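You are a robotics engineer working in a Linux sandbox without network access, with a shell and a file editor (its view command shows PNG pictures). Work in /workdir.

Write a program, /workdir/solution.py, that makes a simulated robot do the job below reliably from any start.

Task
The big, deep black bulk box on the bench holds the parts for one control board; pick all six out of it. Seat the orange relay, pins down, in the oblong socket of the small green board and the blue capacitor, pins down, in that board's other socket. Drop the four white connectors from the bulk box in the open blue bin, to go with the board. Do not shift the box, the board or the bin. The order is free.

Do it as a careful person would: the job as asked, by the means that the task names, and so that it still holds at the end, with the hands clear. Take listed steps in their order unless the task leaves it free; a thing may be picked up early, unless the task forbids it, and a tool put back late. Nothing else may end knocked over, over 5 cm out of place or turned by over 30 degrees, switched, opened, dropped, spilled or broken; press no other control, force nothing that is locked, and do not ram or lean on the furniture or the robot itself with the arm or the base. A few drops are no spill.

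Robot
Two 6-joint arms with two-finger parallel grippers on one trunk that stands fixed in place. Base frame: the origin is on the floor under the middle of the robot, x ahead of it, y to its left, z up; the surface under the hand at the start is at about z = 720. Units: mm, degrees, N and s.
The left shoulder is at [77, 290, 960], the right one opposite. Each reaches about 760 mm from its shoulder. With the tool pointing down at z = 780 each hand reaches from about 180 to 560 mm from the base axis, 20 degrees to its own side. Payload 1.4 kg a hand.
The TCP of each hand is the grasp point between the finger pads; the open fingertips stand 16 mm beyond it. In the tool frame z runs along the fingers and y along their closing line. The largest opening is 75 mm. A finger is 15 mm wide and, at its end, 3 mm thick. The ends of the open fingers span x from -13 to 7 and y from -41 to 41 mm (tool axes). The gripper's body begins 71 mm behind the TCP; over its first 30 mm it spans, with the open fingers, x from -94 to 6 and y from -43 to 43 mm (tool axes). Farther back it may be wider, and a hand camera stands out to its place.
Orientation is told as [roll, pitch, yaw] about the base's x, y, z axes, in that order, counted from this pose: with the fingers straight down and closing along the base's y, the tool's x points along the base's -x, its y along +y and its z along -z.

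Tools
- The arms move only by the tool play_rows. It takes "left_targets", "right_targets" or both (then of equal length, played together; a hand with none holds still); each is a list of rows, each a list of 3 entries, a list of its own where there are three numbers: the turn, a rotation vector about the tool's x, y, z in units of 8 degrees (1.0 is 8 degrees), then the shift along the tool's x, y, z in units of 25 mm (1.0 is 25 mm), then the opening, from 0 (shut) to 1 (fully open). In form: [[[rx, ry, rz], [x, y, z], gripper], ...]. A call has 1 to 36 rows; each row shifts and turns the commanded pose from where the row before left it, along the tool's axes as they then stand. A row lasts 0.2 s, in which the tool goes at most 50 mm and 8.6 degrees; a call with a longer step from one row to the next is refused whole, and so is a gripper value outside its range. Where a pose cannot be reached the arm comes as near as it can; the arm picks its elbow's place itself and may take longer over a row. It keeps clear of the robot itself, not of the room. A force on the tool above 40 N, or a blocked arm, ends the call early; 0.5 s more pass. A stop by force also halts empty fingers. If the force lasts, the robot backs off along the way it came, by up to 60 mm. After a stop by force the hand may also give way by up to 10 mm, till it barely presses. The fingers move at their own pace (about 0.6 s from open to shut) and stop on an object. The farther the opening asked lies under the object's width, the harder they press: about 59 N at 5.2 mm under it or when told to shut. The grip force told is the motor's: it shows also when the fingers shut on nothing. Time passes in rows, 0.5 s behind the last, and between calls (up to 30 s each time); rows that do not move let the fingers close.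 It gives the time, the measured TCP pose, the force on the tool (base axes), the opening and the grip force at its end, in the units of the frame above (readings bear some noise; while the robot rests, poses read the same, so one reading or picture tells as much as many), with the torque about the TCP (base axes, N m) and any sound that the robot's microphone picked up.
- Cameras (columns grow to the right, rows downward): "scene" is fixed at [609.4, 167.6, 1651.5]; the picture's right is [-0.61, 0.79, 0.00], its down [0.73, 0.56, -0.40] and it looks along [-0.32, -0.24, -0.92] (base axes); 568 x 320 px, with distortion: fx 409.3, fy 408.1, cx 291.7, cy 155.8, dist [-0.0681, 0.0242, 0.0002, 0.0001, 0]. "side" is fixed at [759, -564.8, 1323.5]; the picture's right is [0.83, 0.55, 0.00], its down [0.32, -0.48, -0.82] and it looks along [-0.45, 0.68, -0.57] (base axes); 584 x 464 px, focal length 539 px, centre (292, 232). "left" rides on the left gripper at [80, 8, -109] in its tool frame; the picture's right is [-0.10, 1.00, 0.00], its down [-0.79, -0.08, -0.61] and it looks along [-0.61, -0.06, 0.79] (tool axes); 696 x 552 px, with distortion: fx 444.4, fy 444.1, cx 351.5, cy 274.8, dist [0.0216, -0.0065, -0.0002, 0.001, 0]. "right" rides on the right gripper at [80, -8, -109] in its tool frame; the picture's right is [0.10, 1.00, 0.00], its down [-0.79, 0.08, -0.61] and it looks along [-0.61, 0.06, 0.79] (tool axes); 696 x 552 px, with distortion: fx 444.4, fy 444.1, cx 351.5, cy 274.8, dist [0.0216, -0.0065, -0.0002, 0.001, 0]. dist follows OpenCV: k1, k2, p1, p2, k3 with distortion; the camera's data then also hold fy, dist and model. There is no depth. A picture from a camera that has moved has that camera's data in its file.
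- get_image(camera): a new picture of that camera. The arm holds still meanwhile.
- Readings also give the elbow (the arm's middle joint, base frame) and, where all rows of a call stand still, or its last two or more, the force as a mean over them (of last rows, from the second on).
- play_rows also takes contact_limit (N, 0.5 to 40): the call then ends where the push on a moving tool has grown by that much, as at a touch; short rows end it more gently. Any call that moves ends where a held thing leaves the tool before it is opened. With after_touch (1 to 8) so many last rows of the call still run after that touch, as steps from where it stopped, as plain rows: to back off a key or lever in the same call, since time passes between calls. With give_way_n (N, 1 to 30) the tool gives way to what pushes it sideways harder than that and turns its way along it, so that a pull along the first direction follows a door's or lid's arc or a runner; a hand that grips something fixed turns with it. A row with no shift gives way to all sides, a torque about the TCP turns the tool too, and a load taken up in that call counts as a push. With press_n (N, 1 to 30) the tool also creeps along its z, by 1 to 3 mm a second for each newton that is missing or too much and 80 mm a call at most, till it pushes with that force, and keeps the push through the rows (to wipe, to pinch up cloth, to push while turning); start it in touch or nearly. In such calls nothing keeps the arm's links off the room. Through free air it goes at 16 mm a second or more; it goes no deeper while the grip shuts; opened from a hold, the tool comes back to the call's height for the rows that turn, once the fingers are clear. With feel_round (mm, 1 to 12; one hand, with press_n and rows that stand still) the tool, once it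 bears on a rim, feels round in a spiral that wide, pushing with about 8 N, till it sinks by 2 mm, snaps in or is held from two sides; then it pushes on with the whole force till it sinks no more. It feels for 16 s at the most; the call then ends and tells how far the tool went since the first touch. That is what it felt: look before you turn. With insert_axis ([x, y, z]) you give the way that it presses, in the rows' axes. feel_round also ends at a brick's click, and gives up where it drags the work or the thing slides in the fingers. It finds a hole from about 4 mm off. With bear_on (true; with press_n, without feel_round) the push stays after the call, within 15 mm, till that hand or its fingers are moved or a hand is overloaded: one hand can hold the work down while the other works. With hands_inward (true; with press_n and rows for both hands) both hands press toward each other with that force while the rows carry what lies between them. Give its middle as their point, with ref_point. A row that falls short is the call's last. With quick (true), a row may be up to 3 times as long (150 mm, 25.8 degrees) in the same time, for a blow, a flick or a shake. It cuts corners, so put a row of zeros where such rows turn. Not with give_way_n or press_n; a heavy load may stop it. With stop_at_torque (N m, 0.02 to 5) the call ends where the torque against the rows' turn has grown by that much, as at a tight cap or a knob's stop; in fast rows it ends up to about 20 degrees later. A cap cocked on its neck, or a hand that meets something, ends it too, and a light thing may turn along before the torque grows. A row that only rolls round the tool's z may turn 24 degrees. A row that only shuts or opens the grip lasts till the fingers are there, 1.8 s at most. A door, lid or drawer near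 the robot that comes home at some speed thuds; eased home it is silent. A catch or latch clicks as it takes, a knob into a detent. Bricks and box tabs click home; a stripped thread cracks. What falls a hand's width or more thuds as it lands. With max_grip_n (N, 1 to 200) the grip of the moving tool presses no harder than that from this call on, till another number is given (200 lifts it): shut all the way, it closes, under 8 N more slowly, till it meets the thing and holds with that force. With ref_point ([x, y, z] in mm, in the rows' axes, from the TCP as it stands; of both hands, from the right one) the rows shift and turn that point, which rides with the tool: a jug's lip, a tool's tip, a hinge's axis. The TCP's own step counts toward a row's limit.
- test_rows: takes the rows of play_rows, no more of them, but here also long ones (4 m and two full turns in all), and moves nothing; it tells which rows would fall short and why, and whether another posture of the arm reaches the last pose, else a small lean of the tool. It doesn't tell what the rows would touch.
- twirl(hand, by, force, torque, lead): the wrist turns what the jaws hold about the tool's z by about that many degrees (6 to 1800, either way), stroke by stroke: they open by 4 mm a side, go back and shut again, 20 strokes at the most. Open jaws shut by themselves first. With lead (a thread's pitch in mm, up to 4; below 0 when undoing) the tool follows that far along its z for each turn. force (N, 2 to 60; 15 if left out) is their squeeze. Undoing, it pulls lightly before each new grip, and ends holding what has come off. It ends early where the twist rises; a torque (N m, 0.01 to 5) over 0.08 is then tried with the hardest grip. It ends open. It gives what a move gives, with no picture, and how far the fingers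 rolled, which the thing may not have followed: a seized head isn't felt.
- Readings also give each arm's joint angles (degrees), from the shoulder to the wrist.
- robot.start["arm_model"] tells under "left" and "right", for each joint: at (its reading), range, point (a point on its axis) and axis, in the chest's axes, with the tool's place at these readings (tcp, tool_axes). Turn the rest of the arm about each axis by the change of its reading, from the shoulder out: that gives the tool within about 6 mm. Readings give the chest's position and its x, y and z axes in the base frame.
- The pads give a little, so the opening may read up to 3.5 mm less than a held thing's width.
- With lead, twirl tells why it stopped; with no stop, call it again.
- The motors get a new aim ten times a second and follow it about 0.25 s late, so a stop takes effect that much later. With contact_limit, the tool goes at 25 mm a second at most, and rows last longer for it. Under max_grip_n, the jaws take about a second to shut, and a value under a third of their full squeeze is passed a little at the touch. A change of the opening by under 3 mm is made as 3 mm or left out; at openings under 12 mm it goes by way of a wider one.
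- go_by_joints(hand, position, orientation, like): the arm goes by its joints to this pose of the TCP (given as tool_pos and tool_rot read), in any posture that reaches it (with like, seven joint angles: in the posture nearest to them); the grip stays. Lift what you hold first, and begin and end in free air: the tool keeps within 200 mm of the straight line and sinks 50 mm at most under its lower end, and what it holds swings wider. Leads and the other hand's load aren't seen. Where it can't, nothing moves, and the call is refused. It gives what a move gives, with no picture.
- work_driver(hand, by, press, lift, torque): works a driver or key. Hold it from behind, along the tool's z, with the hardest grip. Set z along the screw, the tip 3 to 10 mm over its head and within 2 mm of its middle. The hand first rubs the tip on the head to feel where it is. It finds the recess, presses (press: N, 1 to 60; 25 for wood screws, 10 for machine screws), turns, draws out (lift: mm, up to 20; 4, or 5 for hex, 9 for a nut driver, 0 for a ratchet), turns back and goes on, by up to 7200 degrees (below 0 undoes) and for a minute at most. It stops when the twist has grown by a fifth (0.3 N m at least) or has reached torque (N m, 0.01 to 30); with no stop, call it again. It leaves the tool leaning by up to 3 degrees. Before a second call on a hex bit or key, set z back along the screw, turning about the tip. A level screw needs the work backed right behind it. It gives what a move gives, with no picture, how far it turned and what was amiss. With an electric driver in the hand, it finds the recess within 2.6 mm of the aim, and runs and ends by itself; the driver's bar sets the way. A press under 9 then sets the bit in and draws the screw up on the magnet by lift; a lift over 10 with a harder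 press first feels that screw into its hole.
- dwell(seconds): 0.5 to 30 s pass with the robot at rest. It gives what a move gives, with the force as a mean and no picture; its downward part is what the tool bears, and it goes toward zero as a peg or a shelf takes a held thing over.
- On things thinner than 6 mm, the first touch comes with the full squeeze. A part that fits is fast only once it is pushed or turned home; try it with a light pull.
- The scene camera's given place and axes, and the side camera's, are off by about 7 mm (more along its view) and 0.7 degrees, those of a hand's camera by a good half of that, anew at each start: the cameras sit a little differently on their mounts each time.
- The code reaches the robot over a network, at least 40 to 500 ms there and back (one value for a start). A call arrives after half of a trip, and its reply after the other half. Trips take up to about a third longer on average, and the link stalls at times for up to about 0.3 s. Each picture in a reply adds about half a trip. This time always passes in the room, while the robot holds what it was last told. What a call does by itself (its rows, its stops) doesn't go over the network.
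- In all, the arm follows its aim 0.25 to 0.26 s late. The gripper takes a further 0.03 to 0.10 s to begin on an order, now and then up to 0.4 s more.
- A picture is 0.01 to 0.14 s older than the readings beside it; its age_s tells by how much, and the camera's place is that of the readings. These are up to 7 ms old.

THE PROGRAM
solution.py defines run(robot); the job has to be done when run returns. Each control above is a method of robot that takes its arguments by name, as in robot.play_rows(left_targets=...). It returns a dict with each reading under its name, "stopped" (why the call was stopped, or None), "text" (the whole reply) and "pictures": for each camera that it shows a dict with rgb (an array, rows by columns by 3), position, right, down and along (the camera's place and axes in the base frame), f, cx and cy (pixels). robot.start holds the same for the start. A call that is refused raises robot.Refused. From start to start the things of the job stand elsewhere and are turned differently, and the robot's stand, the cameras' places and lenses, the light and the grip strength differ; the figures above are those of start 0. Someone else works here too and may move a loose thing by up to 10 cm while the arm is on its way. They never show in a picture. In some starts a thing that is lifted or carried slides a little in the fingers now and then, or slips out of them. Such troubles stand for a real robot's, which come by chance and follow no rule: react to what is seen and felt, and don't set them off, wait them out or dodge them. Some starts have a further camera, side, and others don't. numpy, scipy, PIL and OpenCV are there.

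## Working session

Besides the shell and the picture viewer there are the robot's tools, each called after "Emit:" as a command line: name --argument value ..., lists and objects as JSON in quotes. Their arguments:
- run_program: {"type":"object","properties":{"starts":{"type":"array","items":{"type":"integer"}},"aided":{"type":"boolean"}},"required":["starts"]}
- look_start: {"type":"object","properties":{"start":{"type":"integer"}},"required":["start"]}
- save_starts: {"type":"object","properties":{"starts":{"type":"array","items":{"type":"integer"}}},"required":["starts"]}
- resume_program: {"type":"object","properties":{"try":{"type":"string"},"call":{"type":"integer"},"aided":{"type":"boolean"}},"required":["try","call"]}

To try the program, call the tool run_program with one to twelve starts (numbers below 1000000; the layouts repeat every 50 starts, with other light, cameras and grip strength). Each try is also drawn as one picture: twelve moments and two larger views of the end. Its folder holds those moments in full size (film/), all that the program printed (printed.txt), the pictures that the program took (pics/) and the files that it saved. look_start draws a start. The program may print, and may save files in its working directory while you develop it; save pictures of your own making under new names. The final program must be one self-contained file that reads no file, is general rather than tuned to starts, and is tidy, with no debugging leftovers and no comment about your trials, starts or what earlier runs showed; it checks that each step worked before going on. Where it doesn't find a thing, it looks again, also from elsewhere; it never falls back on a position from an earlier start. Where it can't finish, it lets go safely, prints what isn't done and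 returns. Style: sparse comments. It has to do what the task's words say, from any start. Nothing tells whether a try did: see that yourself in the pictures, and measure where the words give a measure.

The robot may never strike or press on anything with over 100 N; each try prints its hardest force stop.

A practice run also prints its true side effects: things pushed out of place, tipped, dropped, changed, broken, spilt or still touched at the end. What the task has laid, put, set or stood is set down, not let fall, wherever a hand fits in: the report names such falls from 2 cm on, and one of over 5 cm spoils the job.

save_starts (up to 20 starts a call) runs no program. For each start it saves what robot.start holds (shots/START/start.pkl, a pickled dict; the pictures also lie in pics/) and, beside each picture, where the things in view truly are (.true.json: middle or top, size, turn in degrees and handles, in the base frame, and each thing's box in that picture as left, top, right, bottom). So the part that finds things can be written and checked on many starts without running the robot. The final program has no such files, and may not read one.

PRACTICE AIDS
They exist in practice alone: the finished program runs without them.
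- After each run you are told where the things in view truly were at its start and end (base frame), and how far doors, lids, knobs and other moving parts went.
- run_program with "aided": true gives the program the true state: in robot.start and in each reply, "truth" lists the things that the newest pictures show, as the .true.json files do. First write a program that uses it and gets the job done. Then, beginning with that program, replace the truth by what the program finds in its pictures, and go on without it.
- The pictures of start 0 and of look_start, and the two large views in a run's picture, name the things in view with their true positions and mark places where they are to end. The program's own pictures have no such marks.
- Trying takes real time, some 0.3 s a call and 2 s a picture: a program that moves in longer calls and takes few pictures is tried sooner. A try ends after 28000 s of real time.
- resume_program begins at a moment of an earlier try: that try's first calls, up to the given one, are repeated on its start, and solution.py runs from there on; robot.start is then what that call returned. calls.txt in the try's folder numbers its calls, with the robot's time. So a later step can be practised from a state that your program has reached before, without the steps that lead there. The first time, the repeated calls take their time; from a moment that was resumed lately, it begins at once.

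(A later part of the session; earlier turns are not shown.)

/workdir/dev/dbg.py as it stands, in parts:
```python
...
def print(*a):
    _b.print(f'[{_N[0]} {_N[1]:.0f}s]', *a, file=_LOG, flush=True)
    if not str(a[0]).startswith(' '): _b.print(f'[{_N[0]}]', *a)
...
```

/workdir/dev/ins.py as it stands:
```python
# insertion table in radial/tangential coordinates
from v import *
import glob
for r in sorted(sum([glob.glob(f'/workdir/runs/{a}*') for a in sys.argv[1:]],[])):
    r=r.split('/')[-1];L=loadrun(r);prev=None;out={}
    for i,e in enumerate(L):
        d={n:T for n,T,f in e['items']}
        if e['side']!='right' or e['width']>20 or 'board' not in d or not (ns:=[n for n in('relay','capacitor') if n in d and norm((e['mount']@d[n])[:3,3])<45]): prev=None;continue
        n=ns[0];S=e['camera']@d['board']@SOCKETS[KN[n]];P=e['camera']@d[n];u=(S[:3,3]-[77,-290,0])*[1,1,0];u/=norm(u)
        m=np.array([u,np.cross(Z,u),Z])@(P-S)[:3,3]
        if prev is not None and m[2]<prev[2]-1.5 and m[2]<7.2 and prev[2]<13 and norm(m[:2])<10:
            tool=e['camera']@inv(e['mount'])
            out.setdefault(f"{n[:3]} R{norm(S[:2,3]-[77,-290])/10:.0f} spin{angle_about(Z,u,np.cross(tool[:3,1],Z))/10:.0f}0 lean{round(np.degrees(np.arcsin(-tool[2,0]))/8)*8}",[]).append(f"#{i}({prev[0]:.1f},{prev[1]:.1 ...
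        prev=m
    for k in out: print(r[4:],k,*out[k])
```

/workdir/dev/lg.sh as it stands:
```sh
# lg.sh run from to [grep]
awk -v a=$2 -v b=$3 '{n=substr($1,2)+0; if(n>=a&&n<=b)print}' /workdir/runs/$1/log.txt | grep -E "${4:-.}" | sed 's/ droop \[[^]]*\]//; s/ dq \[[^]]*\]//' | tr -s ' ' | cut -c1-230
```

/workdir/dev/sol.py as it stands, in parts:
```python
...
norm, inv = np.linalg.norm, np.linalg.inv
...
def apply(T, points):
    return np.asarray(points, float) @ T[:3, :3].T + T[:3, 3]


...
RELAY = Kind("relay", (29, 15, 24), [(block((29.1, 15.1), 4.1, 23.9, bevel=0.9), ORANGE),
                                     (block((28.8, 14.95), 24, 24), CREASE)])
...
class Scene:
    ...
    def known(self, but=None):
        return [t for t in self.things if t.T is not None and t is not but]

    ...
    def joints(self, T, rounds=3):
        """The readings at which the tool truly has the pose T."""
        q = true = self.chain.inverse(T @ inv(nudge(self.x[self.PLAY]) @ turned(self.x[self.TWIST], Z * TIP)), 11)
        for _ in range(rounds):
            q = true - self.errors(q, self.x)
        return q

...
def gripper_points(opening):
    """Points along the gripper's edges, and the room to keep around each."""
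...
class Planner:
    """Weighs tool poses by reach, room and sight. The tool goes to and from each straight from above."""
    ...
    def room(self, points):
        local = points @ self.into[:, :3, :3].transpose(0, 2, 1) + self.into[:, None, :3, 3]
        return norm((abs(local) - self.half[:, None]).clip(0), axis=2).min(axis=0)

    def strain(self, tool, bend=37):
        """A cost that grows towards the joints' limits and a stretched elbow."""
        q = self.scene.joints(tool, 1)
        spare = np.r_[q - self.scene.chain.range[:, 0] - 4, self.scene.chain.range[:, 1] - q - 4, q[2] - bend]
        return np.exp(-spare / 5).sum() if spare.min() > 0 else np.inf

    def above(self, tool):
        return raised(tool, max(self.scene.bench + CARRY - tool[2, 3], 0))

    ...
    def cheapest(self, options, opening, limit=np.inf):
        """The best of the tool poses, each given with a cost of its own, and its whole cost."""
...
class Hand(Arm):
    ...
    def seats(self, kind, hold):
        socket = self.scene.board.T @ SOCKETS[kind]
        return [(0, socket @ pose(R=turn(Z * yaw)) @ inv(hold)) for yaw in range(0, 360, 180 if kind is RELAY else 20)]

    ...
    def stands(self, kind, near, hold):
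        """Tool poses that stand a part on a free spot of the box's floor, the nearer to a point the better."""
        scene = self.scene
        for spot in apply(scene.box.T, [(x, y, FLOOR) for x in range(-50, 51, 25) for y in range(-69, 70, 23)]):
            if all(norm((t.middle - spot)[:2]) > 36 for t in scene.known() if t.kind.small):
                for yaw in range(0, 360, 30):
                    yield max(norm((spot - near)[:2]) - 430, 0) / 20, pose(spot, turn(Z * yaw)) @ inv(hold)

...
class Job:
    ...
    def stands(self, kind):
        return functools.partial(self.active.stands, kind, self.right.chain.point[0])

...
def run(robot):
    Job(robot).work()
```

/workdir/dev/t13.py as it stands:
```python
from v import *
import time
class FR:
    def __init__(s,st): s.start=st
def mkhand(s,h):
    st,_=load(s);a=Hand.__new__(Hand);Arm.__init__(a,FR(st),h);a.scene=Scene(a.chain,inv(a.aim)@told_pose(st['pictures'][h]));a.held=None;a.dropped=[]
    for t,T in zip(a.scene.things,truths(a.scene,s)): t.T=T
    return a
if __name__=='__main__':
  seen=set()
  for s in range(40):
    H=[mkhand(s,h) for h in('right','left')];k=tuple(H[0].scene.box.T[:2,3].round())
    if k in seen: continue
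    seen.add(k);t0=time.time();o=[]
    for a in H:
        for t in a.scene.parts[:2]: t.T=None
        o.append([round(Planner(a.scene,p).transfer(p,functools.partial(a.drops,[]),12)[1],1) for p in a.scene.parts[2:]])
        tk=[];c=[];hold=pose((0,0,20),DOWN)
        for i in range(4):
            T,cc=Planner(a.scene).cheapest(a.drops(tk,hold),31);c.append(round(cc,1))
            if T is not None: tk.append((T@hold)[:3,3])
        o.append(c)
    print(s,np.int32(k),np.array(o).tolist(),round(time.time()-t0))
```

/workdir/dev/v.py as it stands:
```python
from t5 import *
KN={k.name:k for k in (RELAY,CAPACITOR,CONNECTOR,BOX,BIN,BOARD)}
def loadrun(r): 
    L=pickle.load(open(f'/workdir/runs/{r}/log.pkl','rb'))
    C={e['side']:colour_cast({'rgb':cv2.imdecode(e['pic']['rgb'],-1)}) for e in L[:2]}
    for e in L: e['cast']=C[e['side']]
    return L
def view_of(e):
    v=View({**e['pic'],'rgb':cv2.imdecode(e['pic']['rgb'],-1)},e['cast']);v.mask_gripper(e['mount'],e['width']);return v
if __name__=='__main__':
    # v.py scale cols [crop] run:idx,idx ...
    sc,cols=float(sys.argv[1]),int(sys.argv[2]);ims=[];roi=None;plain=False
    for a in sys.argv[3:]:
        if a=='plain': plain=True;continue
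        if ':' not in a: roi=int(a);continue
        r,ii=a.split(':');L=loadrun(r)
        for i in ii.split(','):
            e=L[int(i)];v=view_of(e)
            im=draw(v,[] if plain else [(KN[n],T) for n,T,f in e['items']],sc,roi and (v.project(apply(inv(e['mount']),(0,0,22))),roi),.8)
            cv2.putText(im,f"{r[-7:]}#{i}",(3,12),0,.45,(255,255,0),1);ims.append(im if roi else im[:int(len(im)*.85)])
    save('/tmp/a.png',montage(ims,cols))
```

View /tmp/a.png

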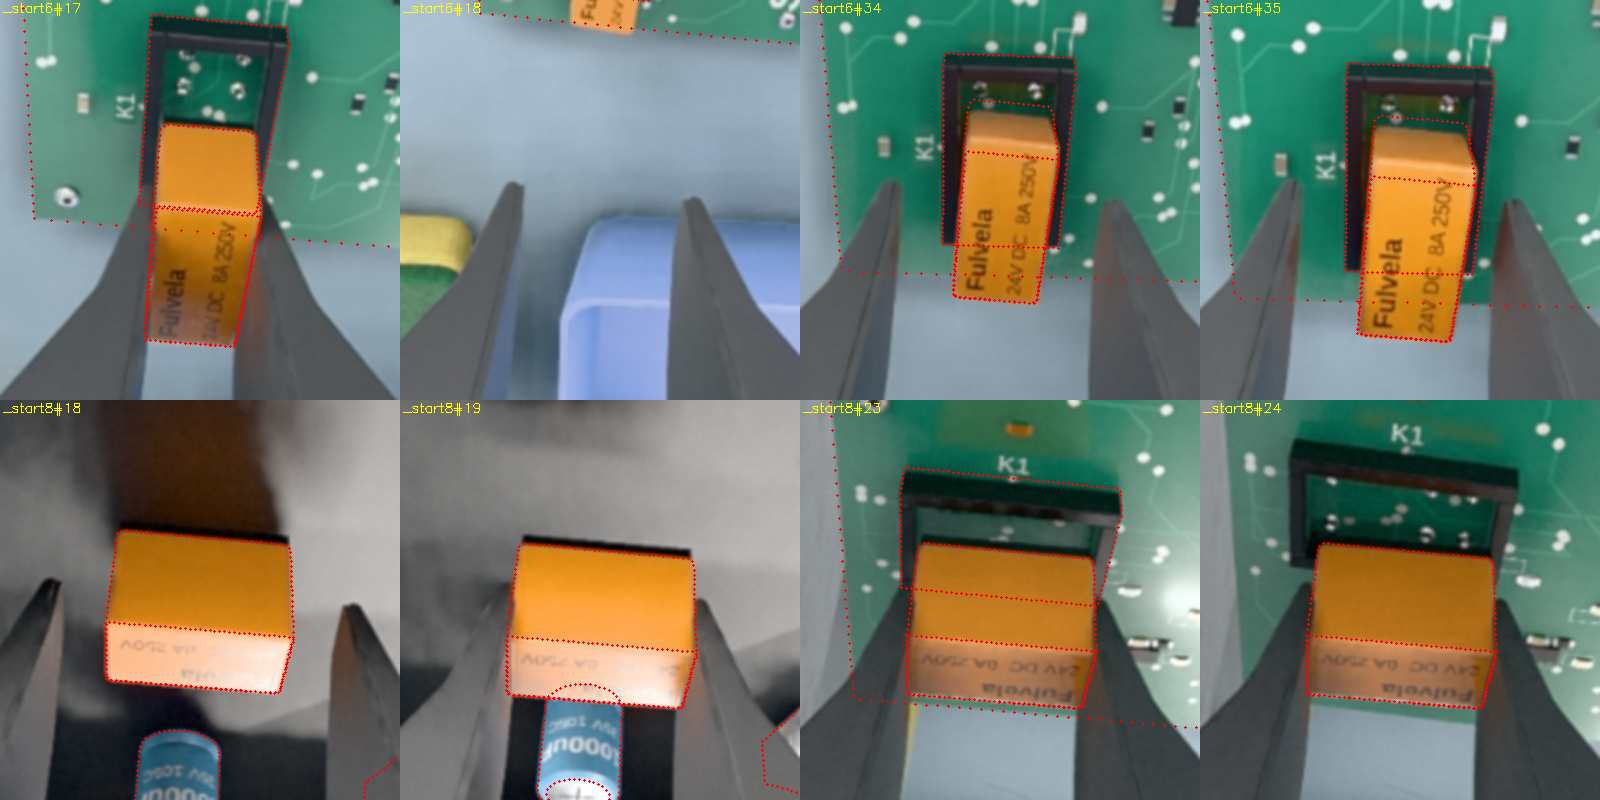

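```bash
cd /workdir/dev; cat > rec.py <<'EOF'
from t13 import *
np.set_printoptions(precision=1, suppress=True, linewidth=200)
def hand_at(run,i):
    L=loadrun(run);e=L[i];s=int(run.split('start')[1])%50
    h=mkhand(s,e['side']);sc=h.scene;sc.mount=e['mount'];sc.x=e['x'].copy();h.width=e['width'];h.hold=None
    if 'P' in e: sc.P=e['P'].astype(float)
    for t in sc.things: t.T=None
    for k,(n,T,f) in enumerate(e['items']):
        t=next(t for t in sc.things if t.kind.name==n and t.T is None)
        if k==len(e['items'])-1 and t.kind.small and norm((e['mount']@T)[:3,3])<45 and e['width']<30 and any(x[0] in('box','bin') for x in e['items']): h.held=t;h.hold=h.gripped=e['mount']@T
        else: t.T=e['camera']@T
    h.q=h.goal=sc.joints(e['camera']@inv(e['mount']))
    return h,e
EOF
cat > t18.py <<'EOF'
from rec import *
h,e=hand_at('012_start6',37);p=Planner(h.scene,care=.4)
for c,t in h.seats(RELAY,h.hold):
    pts,m=gripper_points(31);r=p.room(apply(t,pts))-.4*m
    print(t[:3,3],t[:3,2],h.scene.joints(t),p.strain(t),p.strain(p.above(t),27),r.min(),pts[r.argmin()])
print(h.scene.chain.range.T,[t.kind.name for t in h.scene.known()])
print(p.cheapest(h.stands(RELAY,h.chain.point[0],h.hold),31))
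EOF
python t18.py; bash lg.sh 012_start8 34 42 | cut -c1-150;  bash lg.sh 012_start11 22 29 | cut -c1-150
```

```text
[ 465.8 -138.0  753.8] [ 0.2 -0.0 -1.0] [  26.8   37.9  113.9   15.4   94.6 -148.2] inf inf 6.584338868596362 [-5.0 15.5 16.0]
[ 470.0 -138.4  753.8] [-0.2  0.0 -1.0] [ 17.4  79.9  29.1  81.5  83.6  22.6] inf inf 6.584338868596362 [-5.0 15.5 16.0]
[[-148.0  -88.0    2.0  -88.0    2.0 -118.0]
 [ 173.0  118.0  175.0   88.0  178.0  118.0]] ['board', 'capacitor', 'connector', 'connector', 'connector', 'connector', 'box']
(None, inf)
[34 73s] look#16 r [ 372.5 99.3 801.8] rel:99/100/1 cap:98/100/1 con:100/100/1 con:100/53/1 con:93/100/0 con:92/100/0
[35 76s] move r 6 err [-2.6 -1.0 -1.7] F [-1.7, -3.1, 1.2]
[36 76s] look#17 r [ 373.6 100.9 769.4] rel:97/100/15 cap:94/100/2 con:99/100/3 con:100/31/2 con:86/100/0 con:87/100/0
[37 78s] move r 7 err [ 0.3 -1.2 -0.9] F [-0.2, -0.4, 1.5]
[38 80s] move r 7 err [ 0.5 0.4 0.8] F [-1.1, -1.0, 2.1]
[39 80s] look#18 r [ 374.7 104.4 749.9] rel:96/100/1 cap:90/100/1 con:99/100/1 con:77/100/0 con:73/100/0
[40 82s] move r 3 err [ 0.1 -0.5 -1.1] F [-3.1, -3.3, 2.5]
[41 84s] move r 6 err [ 1.1 0.5 0.5] F [4.9, 6.4, -2.4]
[42 84s] SLID 0.7748445181065514 0.9639240140234278 [-0.7 -0.1 -2.8 -0.2 -0.7 0.1]
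[42 84s] look#19 r [ 374.7 104.8 763.4] cap:90/82/2 con:99/100/0 con:100/54/1 con:84/100/0 con:80/100/0 hold 96/62 w27.9 [ 0.9 -0.1 15.3] d[-1.1 -0.0 
[22 47s] move r 3 err [-1.4 -0.1 -2.5] F [-1.0, 0.4, 0.6]
[23 49s] move r 6 err [ 1.0 1.8 3.9] F [1.4, 2.0, -2.3]
[24 49s] look#10 r [ 306.7 98.5 768.1] cap:99/100/3 con:100/59/0 con:88/100/0 con:71/54/1 con:100/27/0 hold 96/38 w14.0 [-3.2 -0.0 14.9] d[-1.6 -0.0 -
[25 53s] move r 10 err [ 1.6 1.0 1.7] F [-0.1, -0.8, -1.7]
[26 57s] move r 17 err [-0.0 -1.5 -0.0] F [2.0, 1.9, -0.7]
[27 57s] look#11 r [ 284.5 -171.9 857.1] boa:91/81/8 hold 95/38 w14.0 [-3.0 -0.1 14.6] d[ 0.6 -0.0 -0.3 -0.0 2.2 -0.1]
[28 61s] move r 10 err [-1.0 -1.1 -3.2] F [-0.5, 0.9, 1.3]
[29 61s] SLID 0.8370829511889972 0.9595016532625499 [-0.5 -0.1 -2.4 -0.0 1.4 -0.3]
[29 61s] misfit [-5.8 0.4 33.4 0.2 0.6 0.4]
[29 61s] look#12 r [ 284.7 -175.6 784.0] boa:86/62/3 hold 96/38 w14.0 [-1.9 -0.1 12.7] d[ 1.1 -0.1 -1.9 -0.0 -0.1 -0.2]
```

```bash
cd /workdir/dev; python ins.py 012 | cut -c1-700; grep -l feel_round *.py ../runs/*/*.py 2>/dev/null | head
```

```text
start10 rel R39 spin-10 lean8 #14(-0.1,0.3,9.0)>(-0.1,0.7,3.4) #15(-0.1,0.7,3.4)>(1.8,-0.2,0.5)
start10 cap R33 spin-100 lean-8 #28(-0.4,0.3,8.1)>(-0.7,0.5,0.1)
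start11 rel R24 spin50 lean8 #18(-0.5,-0.7,7.0)>(1.9,2.2,-2.4) #24(-0.3,-1.4,7.7)>(0.2,0.3,0.1)
start11 cap R28 spin-90 lean0 #38(0.0,0.2,8.3)>(0.4,0.2,2.6) #39(0.4,0.2,2.6)>(0.7,-0.1,-0.0)
start12 rel R26 spin10 lean0 #17(0.0,0.1,8.4)>(-0.5,0.1,0.0)
start12 cap R32 spin-80 lean0 #30(-0.1,-0.0,8.2)>(0.4,-0.0,3.2) #31(0.4,-0.0,3.2)>(-0.7,-0.2,0.1)
start14 cap R33 spin-50 lean16 #60(-0.4,-0.8,8.0)>(-0.8,-0.3,4.2)
start14 cap R33 spin-90 lean8 #103(-0.7,0.1,8.1)>(0.5,-0.2,3.9) #104(0.5,-0.2,3.9)>(1.4,-0.7,0.7)
start17 rel R34 spin-20 lean0 #14(-0.1,-0.0,8.2)>(2.1,0.3,0.5) #20(0.2,0.1,9.0)>(2.1,0.1,2.3) #26(1.1,-0.8,7.3)>(4.3,0.6,5.2) #33(-0.7,0.9,7.9)>(0.7,0.5,2.0) #34(0.7,0.5,2.0)>(0.7,0.1,0.1)
start17 cap R40 spin-90 lean16 #45(0.3,-0.2,9.4)>(-1.5,-0.4,0.1)
start18 rel R36 spin10 lean24 #48(-0.3,0.2,8.3)>(0.6,0.3,2.1) #49(0.6,0.3,2.1)>(1.9,0.4,0.1)
start18 cap R30 spin-30 lean-8 #69(0.0,-0.2,8.2)>(-0.4,-0.1,0.1)
start2 cap R36 spin-100 lean-8 #42(0.2,0.3,7.9)>(0.5,0.3,2.6) #43(0.5,0.3,2.6)>(-0.5,0.2,-0.0)
start2 rel R39 spin-60 lean0 #122(0.1,-0.1,7.5)>(1.1,-0.2,2.5) #123(1.1,-0.2,2.5)>(0.6,-0.5,0.2)
start6 rel R42 spin-20 lean8 #15(-0.7,0.4,7.6)>(-2.1,1.3,5.6)
start7 rel R28 spin-60 lean0 #15(-0.8,0.4,8.3)>(0.1,0.1,5.8) #16(0.1,0.1,5.8)>(-1.0,-0.7,0.1)
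start7 cap R26 spin-110 lean0 #28(0.2,0.2,7.6)>(0.5,0.3,2.8) #29(0.5,0.3,2.8)>(-1.0,0.2,0.0)
```

```bash
cd /workdir/dev; for s in 17 7 10 12 8 18; do echo == $s; grep -A1 "connector is not where" ../runs/012_start$s/log.txt | grep look | tr -s ' ' | cut -c1-150; done; bash lg.sh 012_start8 0 30 look | cut -c1-170
```

```text
== 17
[140 263s] look#52 r [ 403.3 62.7 763.7] con:99/100/2 con:100/22/0 con:100/100/0 con:0/100/0 con*:0/100/0 con*:57/72/0
[151 286s] look#57 r [ 408.8 98.1 745.2] con:99/100/30 con*:99/100/0 con:54/100/9 con*:98/100/0 con:57/100/24 con*:61/100/2 con*:14/100/0 con*:62/65/2
[208 403s] look#80 r [ 405.9 97.0 741.2] con:99/100/0 con:59/100/1 con*:61/100/1 con*:13/100/0 con*:56/67/1 con*:8/100/0 con*:37/100/1
[241 469s] look#94 r [ 407.7 98.8 742.8] con:58/100/16 con*:60/100/1 con*:15/100/0 con*:13/100/0 con*:59/100/2
[253 490s] look#100 r [ 410.0 98.9 745.5] con:61/100/1 con*:62/100/1 con*:15/100/0 con*:62/100/1 con*:5/100/0
== 7
[156 265s] look#61 r [ 349.7 157.0 765.6] con:0/100/0 con*:0/100/0 con*:75/55/0 con*:6/100/0 con*:12/55/0 con*:1/80/0
[168 284s] look#67 r [ 283.0 181.7 745.2] con:63/100/1 con*:65/100/1 con*:13/85/0 con*:21/100/0 con*:63/100/1 con*:3/100/0 con*:40/50/0
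== 10
[105 187s] look#43 r [ 375.9 141.8 741.7] con:94/100/37 con*:95/100/1 con:47/100/3 con*:47/100/0 con:53/100/27 con*:60/100/3 con*:99/100/0 con*:9/100/
[139 246s] look#57 r [ 374.8 145.6 742.7] con:58/100/12 con*:59/100/1 con*:98/77/2 con*:4/100/0 con*:7/100/0 con*:31/77/0
[144 253s] look#59 r [ 415.4 84.1 849.7] con:59/100/9 con*:62/100/2 box:90/34/2 con*:77/100/0 con*:87/100/0 con*:7/59/0 con*:5/100/0 con*:9/100/0
[152 266s] look#64 r [ 374.6 143.7 742.3] con:63/100/1 con*:64/100/1 con:98/74/5 con*:4/100/0 con*:7/100/0 con*:39/100/1 con*:28/26/0 con*:24/100/0 co
== 12
[121 209s] look#46 r [ 364.9 135.0 741.9] con:95/100/22 con:99/100/2 con:53/100/1 con*:53/100/0 con*:16/100/0 con*:60/24/0 con*:13/100/0 con*:5/27/0 c
[155 266s] look#60 r [ 363.0 135.9 741.5] con:97/100/9 con:51/100/2 con*:58/100/1 con*:17/100/0 con*:12/100/0 con*:31/75/0
[170 288s] look#67 r [ 416.0 137.7 743.6] con:60/100/14 con*:62/100/1 con*:44/73/4 con*:28/74/0 con*:26/59/0 con*:17/59/0 con*:11/78/0 con*:0/81/0 con
== 8
[321 606s] look#144 l [ 321.0 95.7 748.3] con:63/100/2 con*:64/100/2 con*:45/100/0 con*:24/66/0
[388 734s] look#171 l [ 321.2 94.9 749.6] con:59/100/1 con*:64/100/2 con*:62/100/1 con*:23/74/0
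== 18
[220 383s] look#90 l [ 364.0 82.1 745.6] con:63/100/4 con*:64/100/1 con*:64/100/0 con*:24/73/0 con*:0/100/0 con*:3/64/0
[282 502s] look#115 r [ 371.1 90.6 763.5] con:24/34/2 con:62/88/2 con*:65/89/1 con*:28/58/0 con*:35/64/0 con*:23/74/0 con*:2/100/0
[521 923s] look#219 l [ 363.6 79.6 766.6] con:56/100/3 con*:59/100/3 con*:64/100/0 con*:24/100/0 con*:34/69/0
[2 3s] look#0 r [331.5 -99.4 964.7] boa*:95/100/5 box*:98/32/0 box*:96/24/0 box*:98/32/0 bin*:87/46/0 bin*:91/60/1 bin*:91/60/1
[4 9s] look#1 l [ 366.1 233.4 952.8] boa*:56/36/3 box*:97/40/1 box*:97/32/8 box*:97/40/1 bin*:63/43/2 bin*:70/66/3 bin*:70/66/3
[6 17s] look#2 r [ 333.1 99.0 923.3] box*:99/53/0 box*:22/48/2 box*:99/53/0
[8 21s] look#3 r [ 401.3 39.5 921.6] box*:93/48/0 box*:40/62/12 box*:93/48/0
[10 26s] look#4 r [ 285.5 136.8 921.5] box*:60/77/2 box*:45/76/1 box*:60/77/2
[12 30s] look#5 r [ 241.2 -107.8 942.1] boa:90/97/3 box*:84/31/0 box*:78/31/0 box*:84/31/0
[14 34s] look#6 r [ 359.2 117.9 922.7] box*:100/44/2 box*:75/67/18 box*:100/44/2
[16 38s] look#7 r [ 398.3 46.5 917.8] box*:92/47/2 box*:24/52/3 box*:92/47/2
[18 43s] look#8 r [ 282.9 144.5 923.9] box*:60/76/4 box*:45/77/2 box*:60/76/4
[20 47s] look#9 r [ 324.7 -250.6 943.3] boa:92/97/2
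[22 52s] look#10 r [ 476.6 115.2 885.9] box*:97/26/5
[24 56s] look#11 r [ 410.6 48.2 905.6] box*:93/43/3 box*:21/50/1 box*:93/43/3
[26 61s] look#12 r [ 283.0 141.5 922.7] box*:57/80/4 box*:43/80/1 box*:57/80/4
[28 64s] look#13 r [ 380.1 29.1 927.3] box*:84/64/4 box*:60/71/14 box*:84/64/4
[30 67s] look#14 r [ 339.1 92.6 932.2] box:99/62/7 rel*:100/100/3 cap*:100/100/0 con*:99/100/0 con*:99/100/0 con*:99/100/0 con*:94/100/0
```

```bash
cd /workdir/dev; python v.py 2 4 90 012_start17:56,57,80 012_start7:67 012_start10:57 012_start12:46 012_start8:144 012_start18:90; cp /tmp/a.png /tmp/b.png; python v.py 0.6 4 012_start8:2,3,4,6 012_start10:95,96 012_start12:100,101
```

```text
(no output)
```

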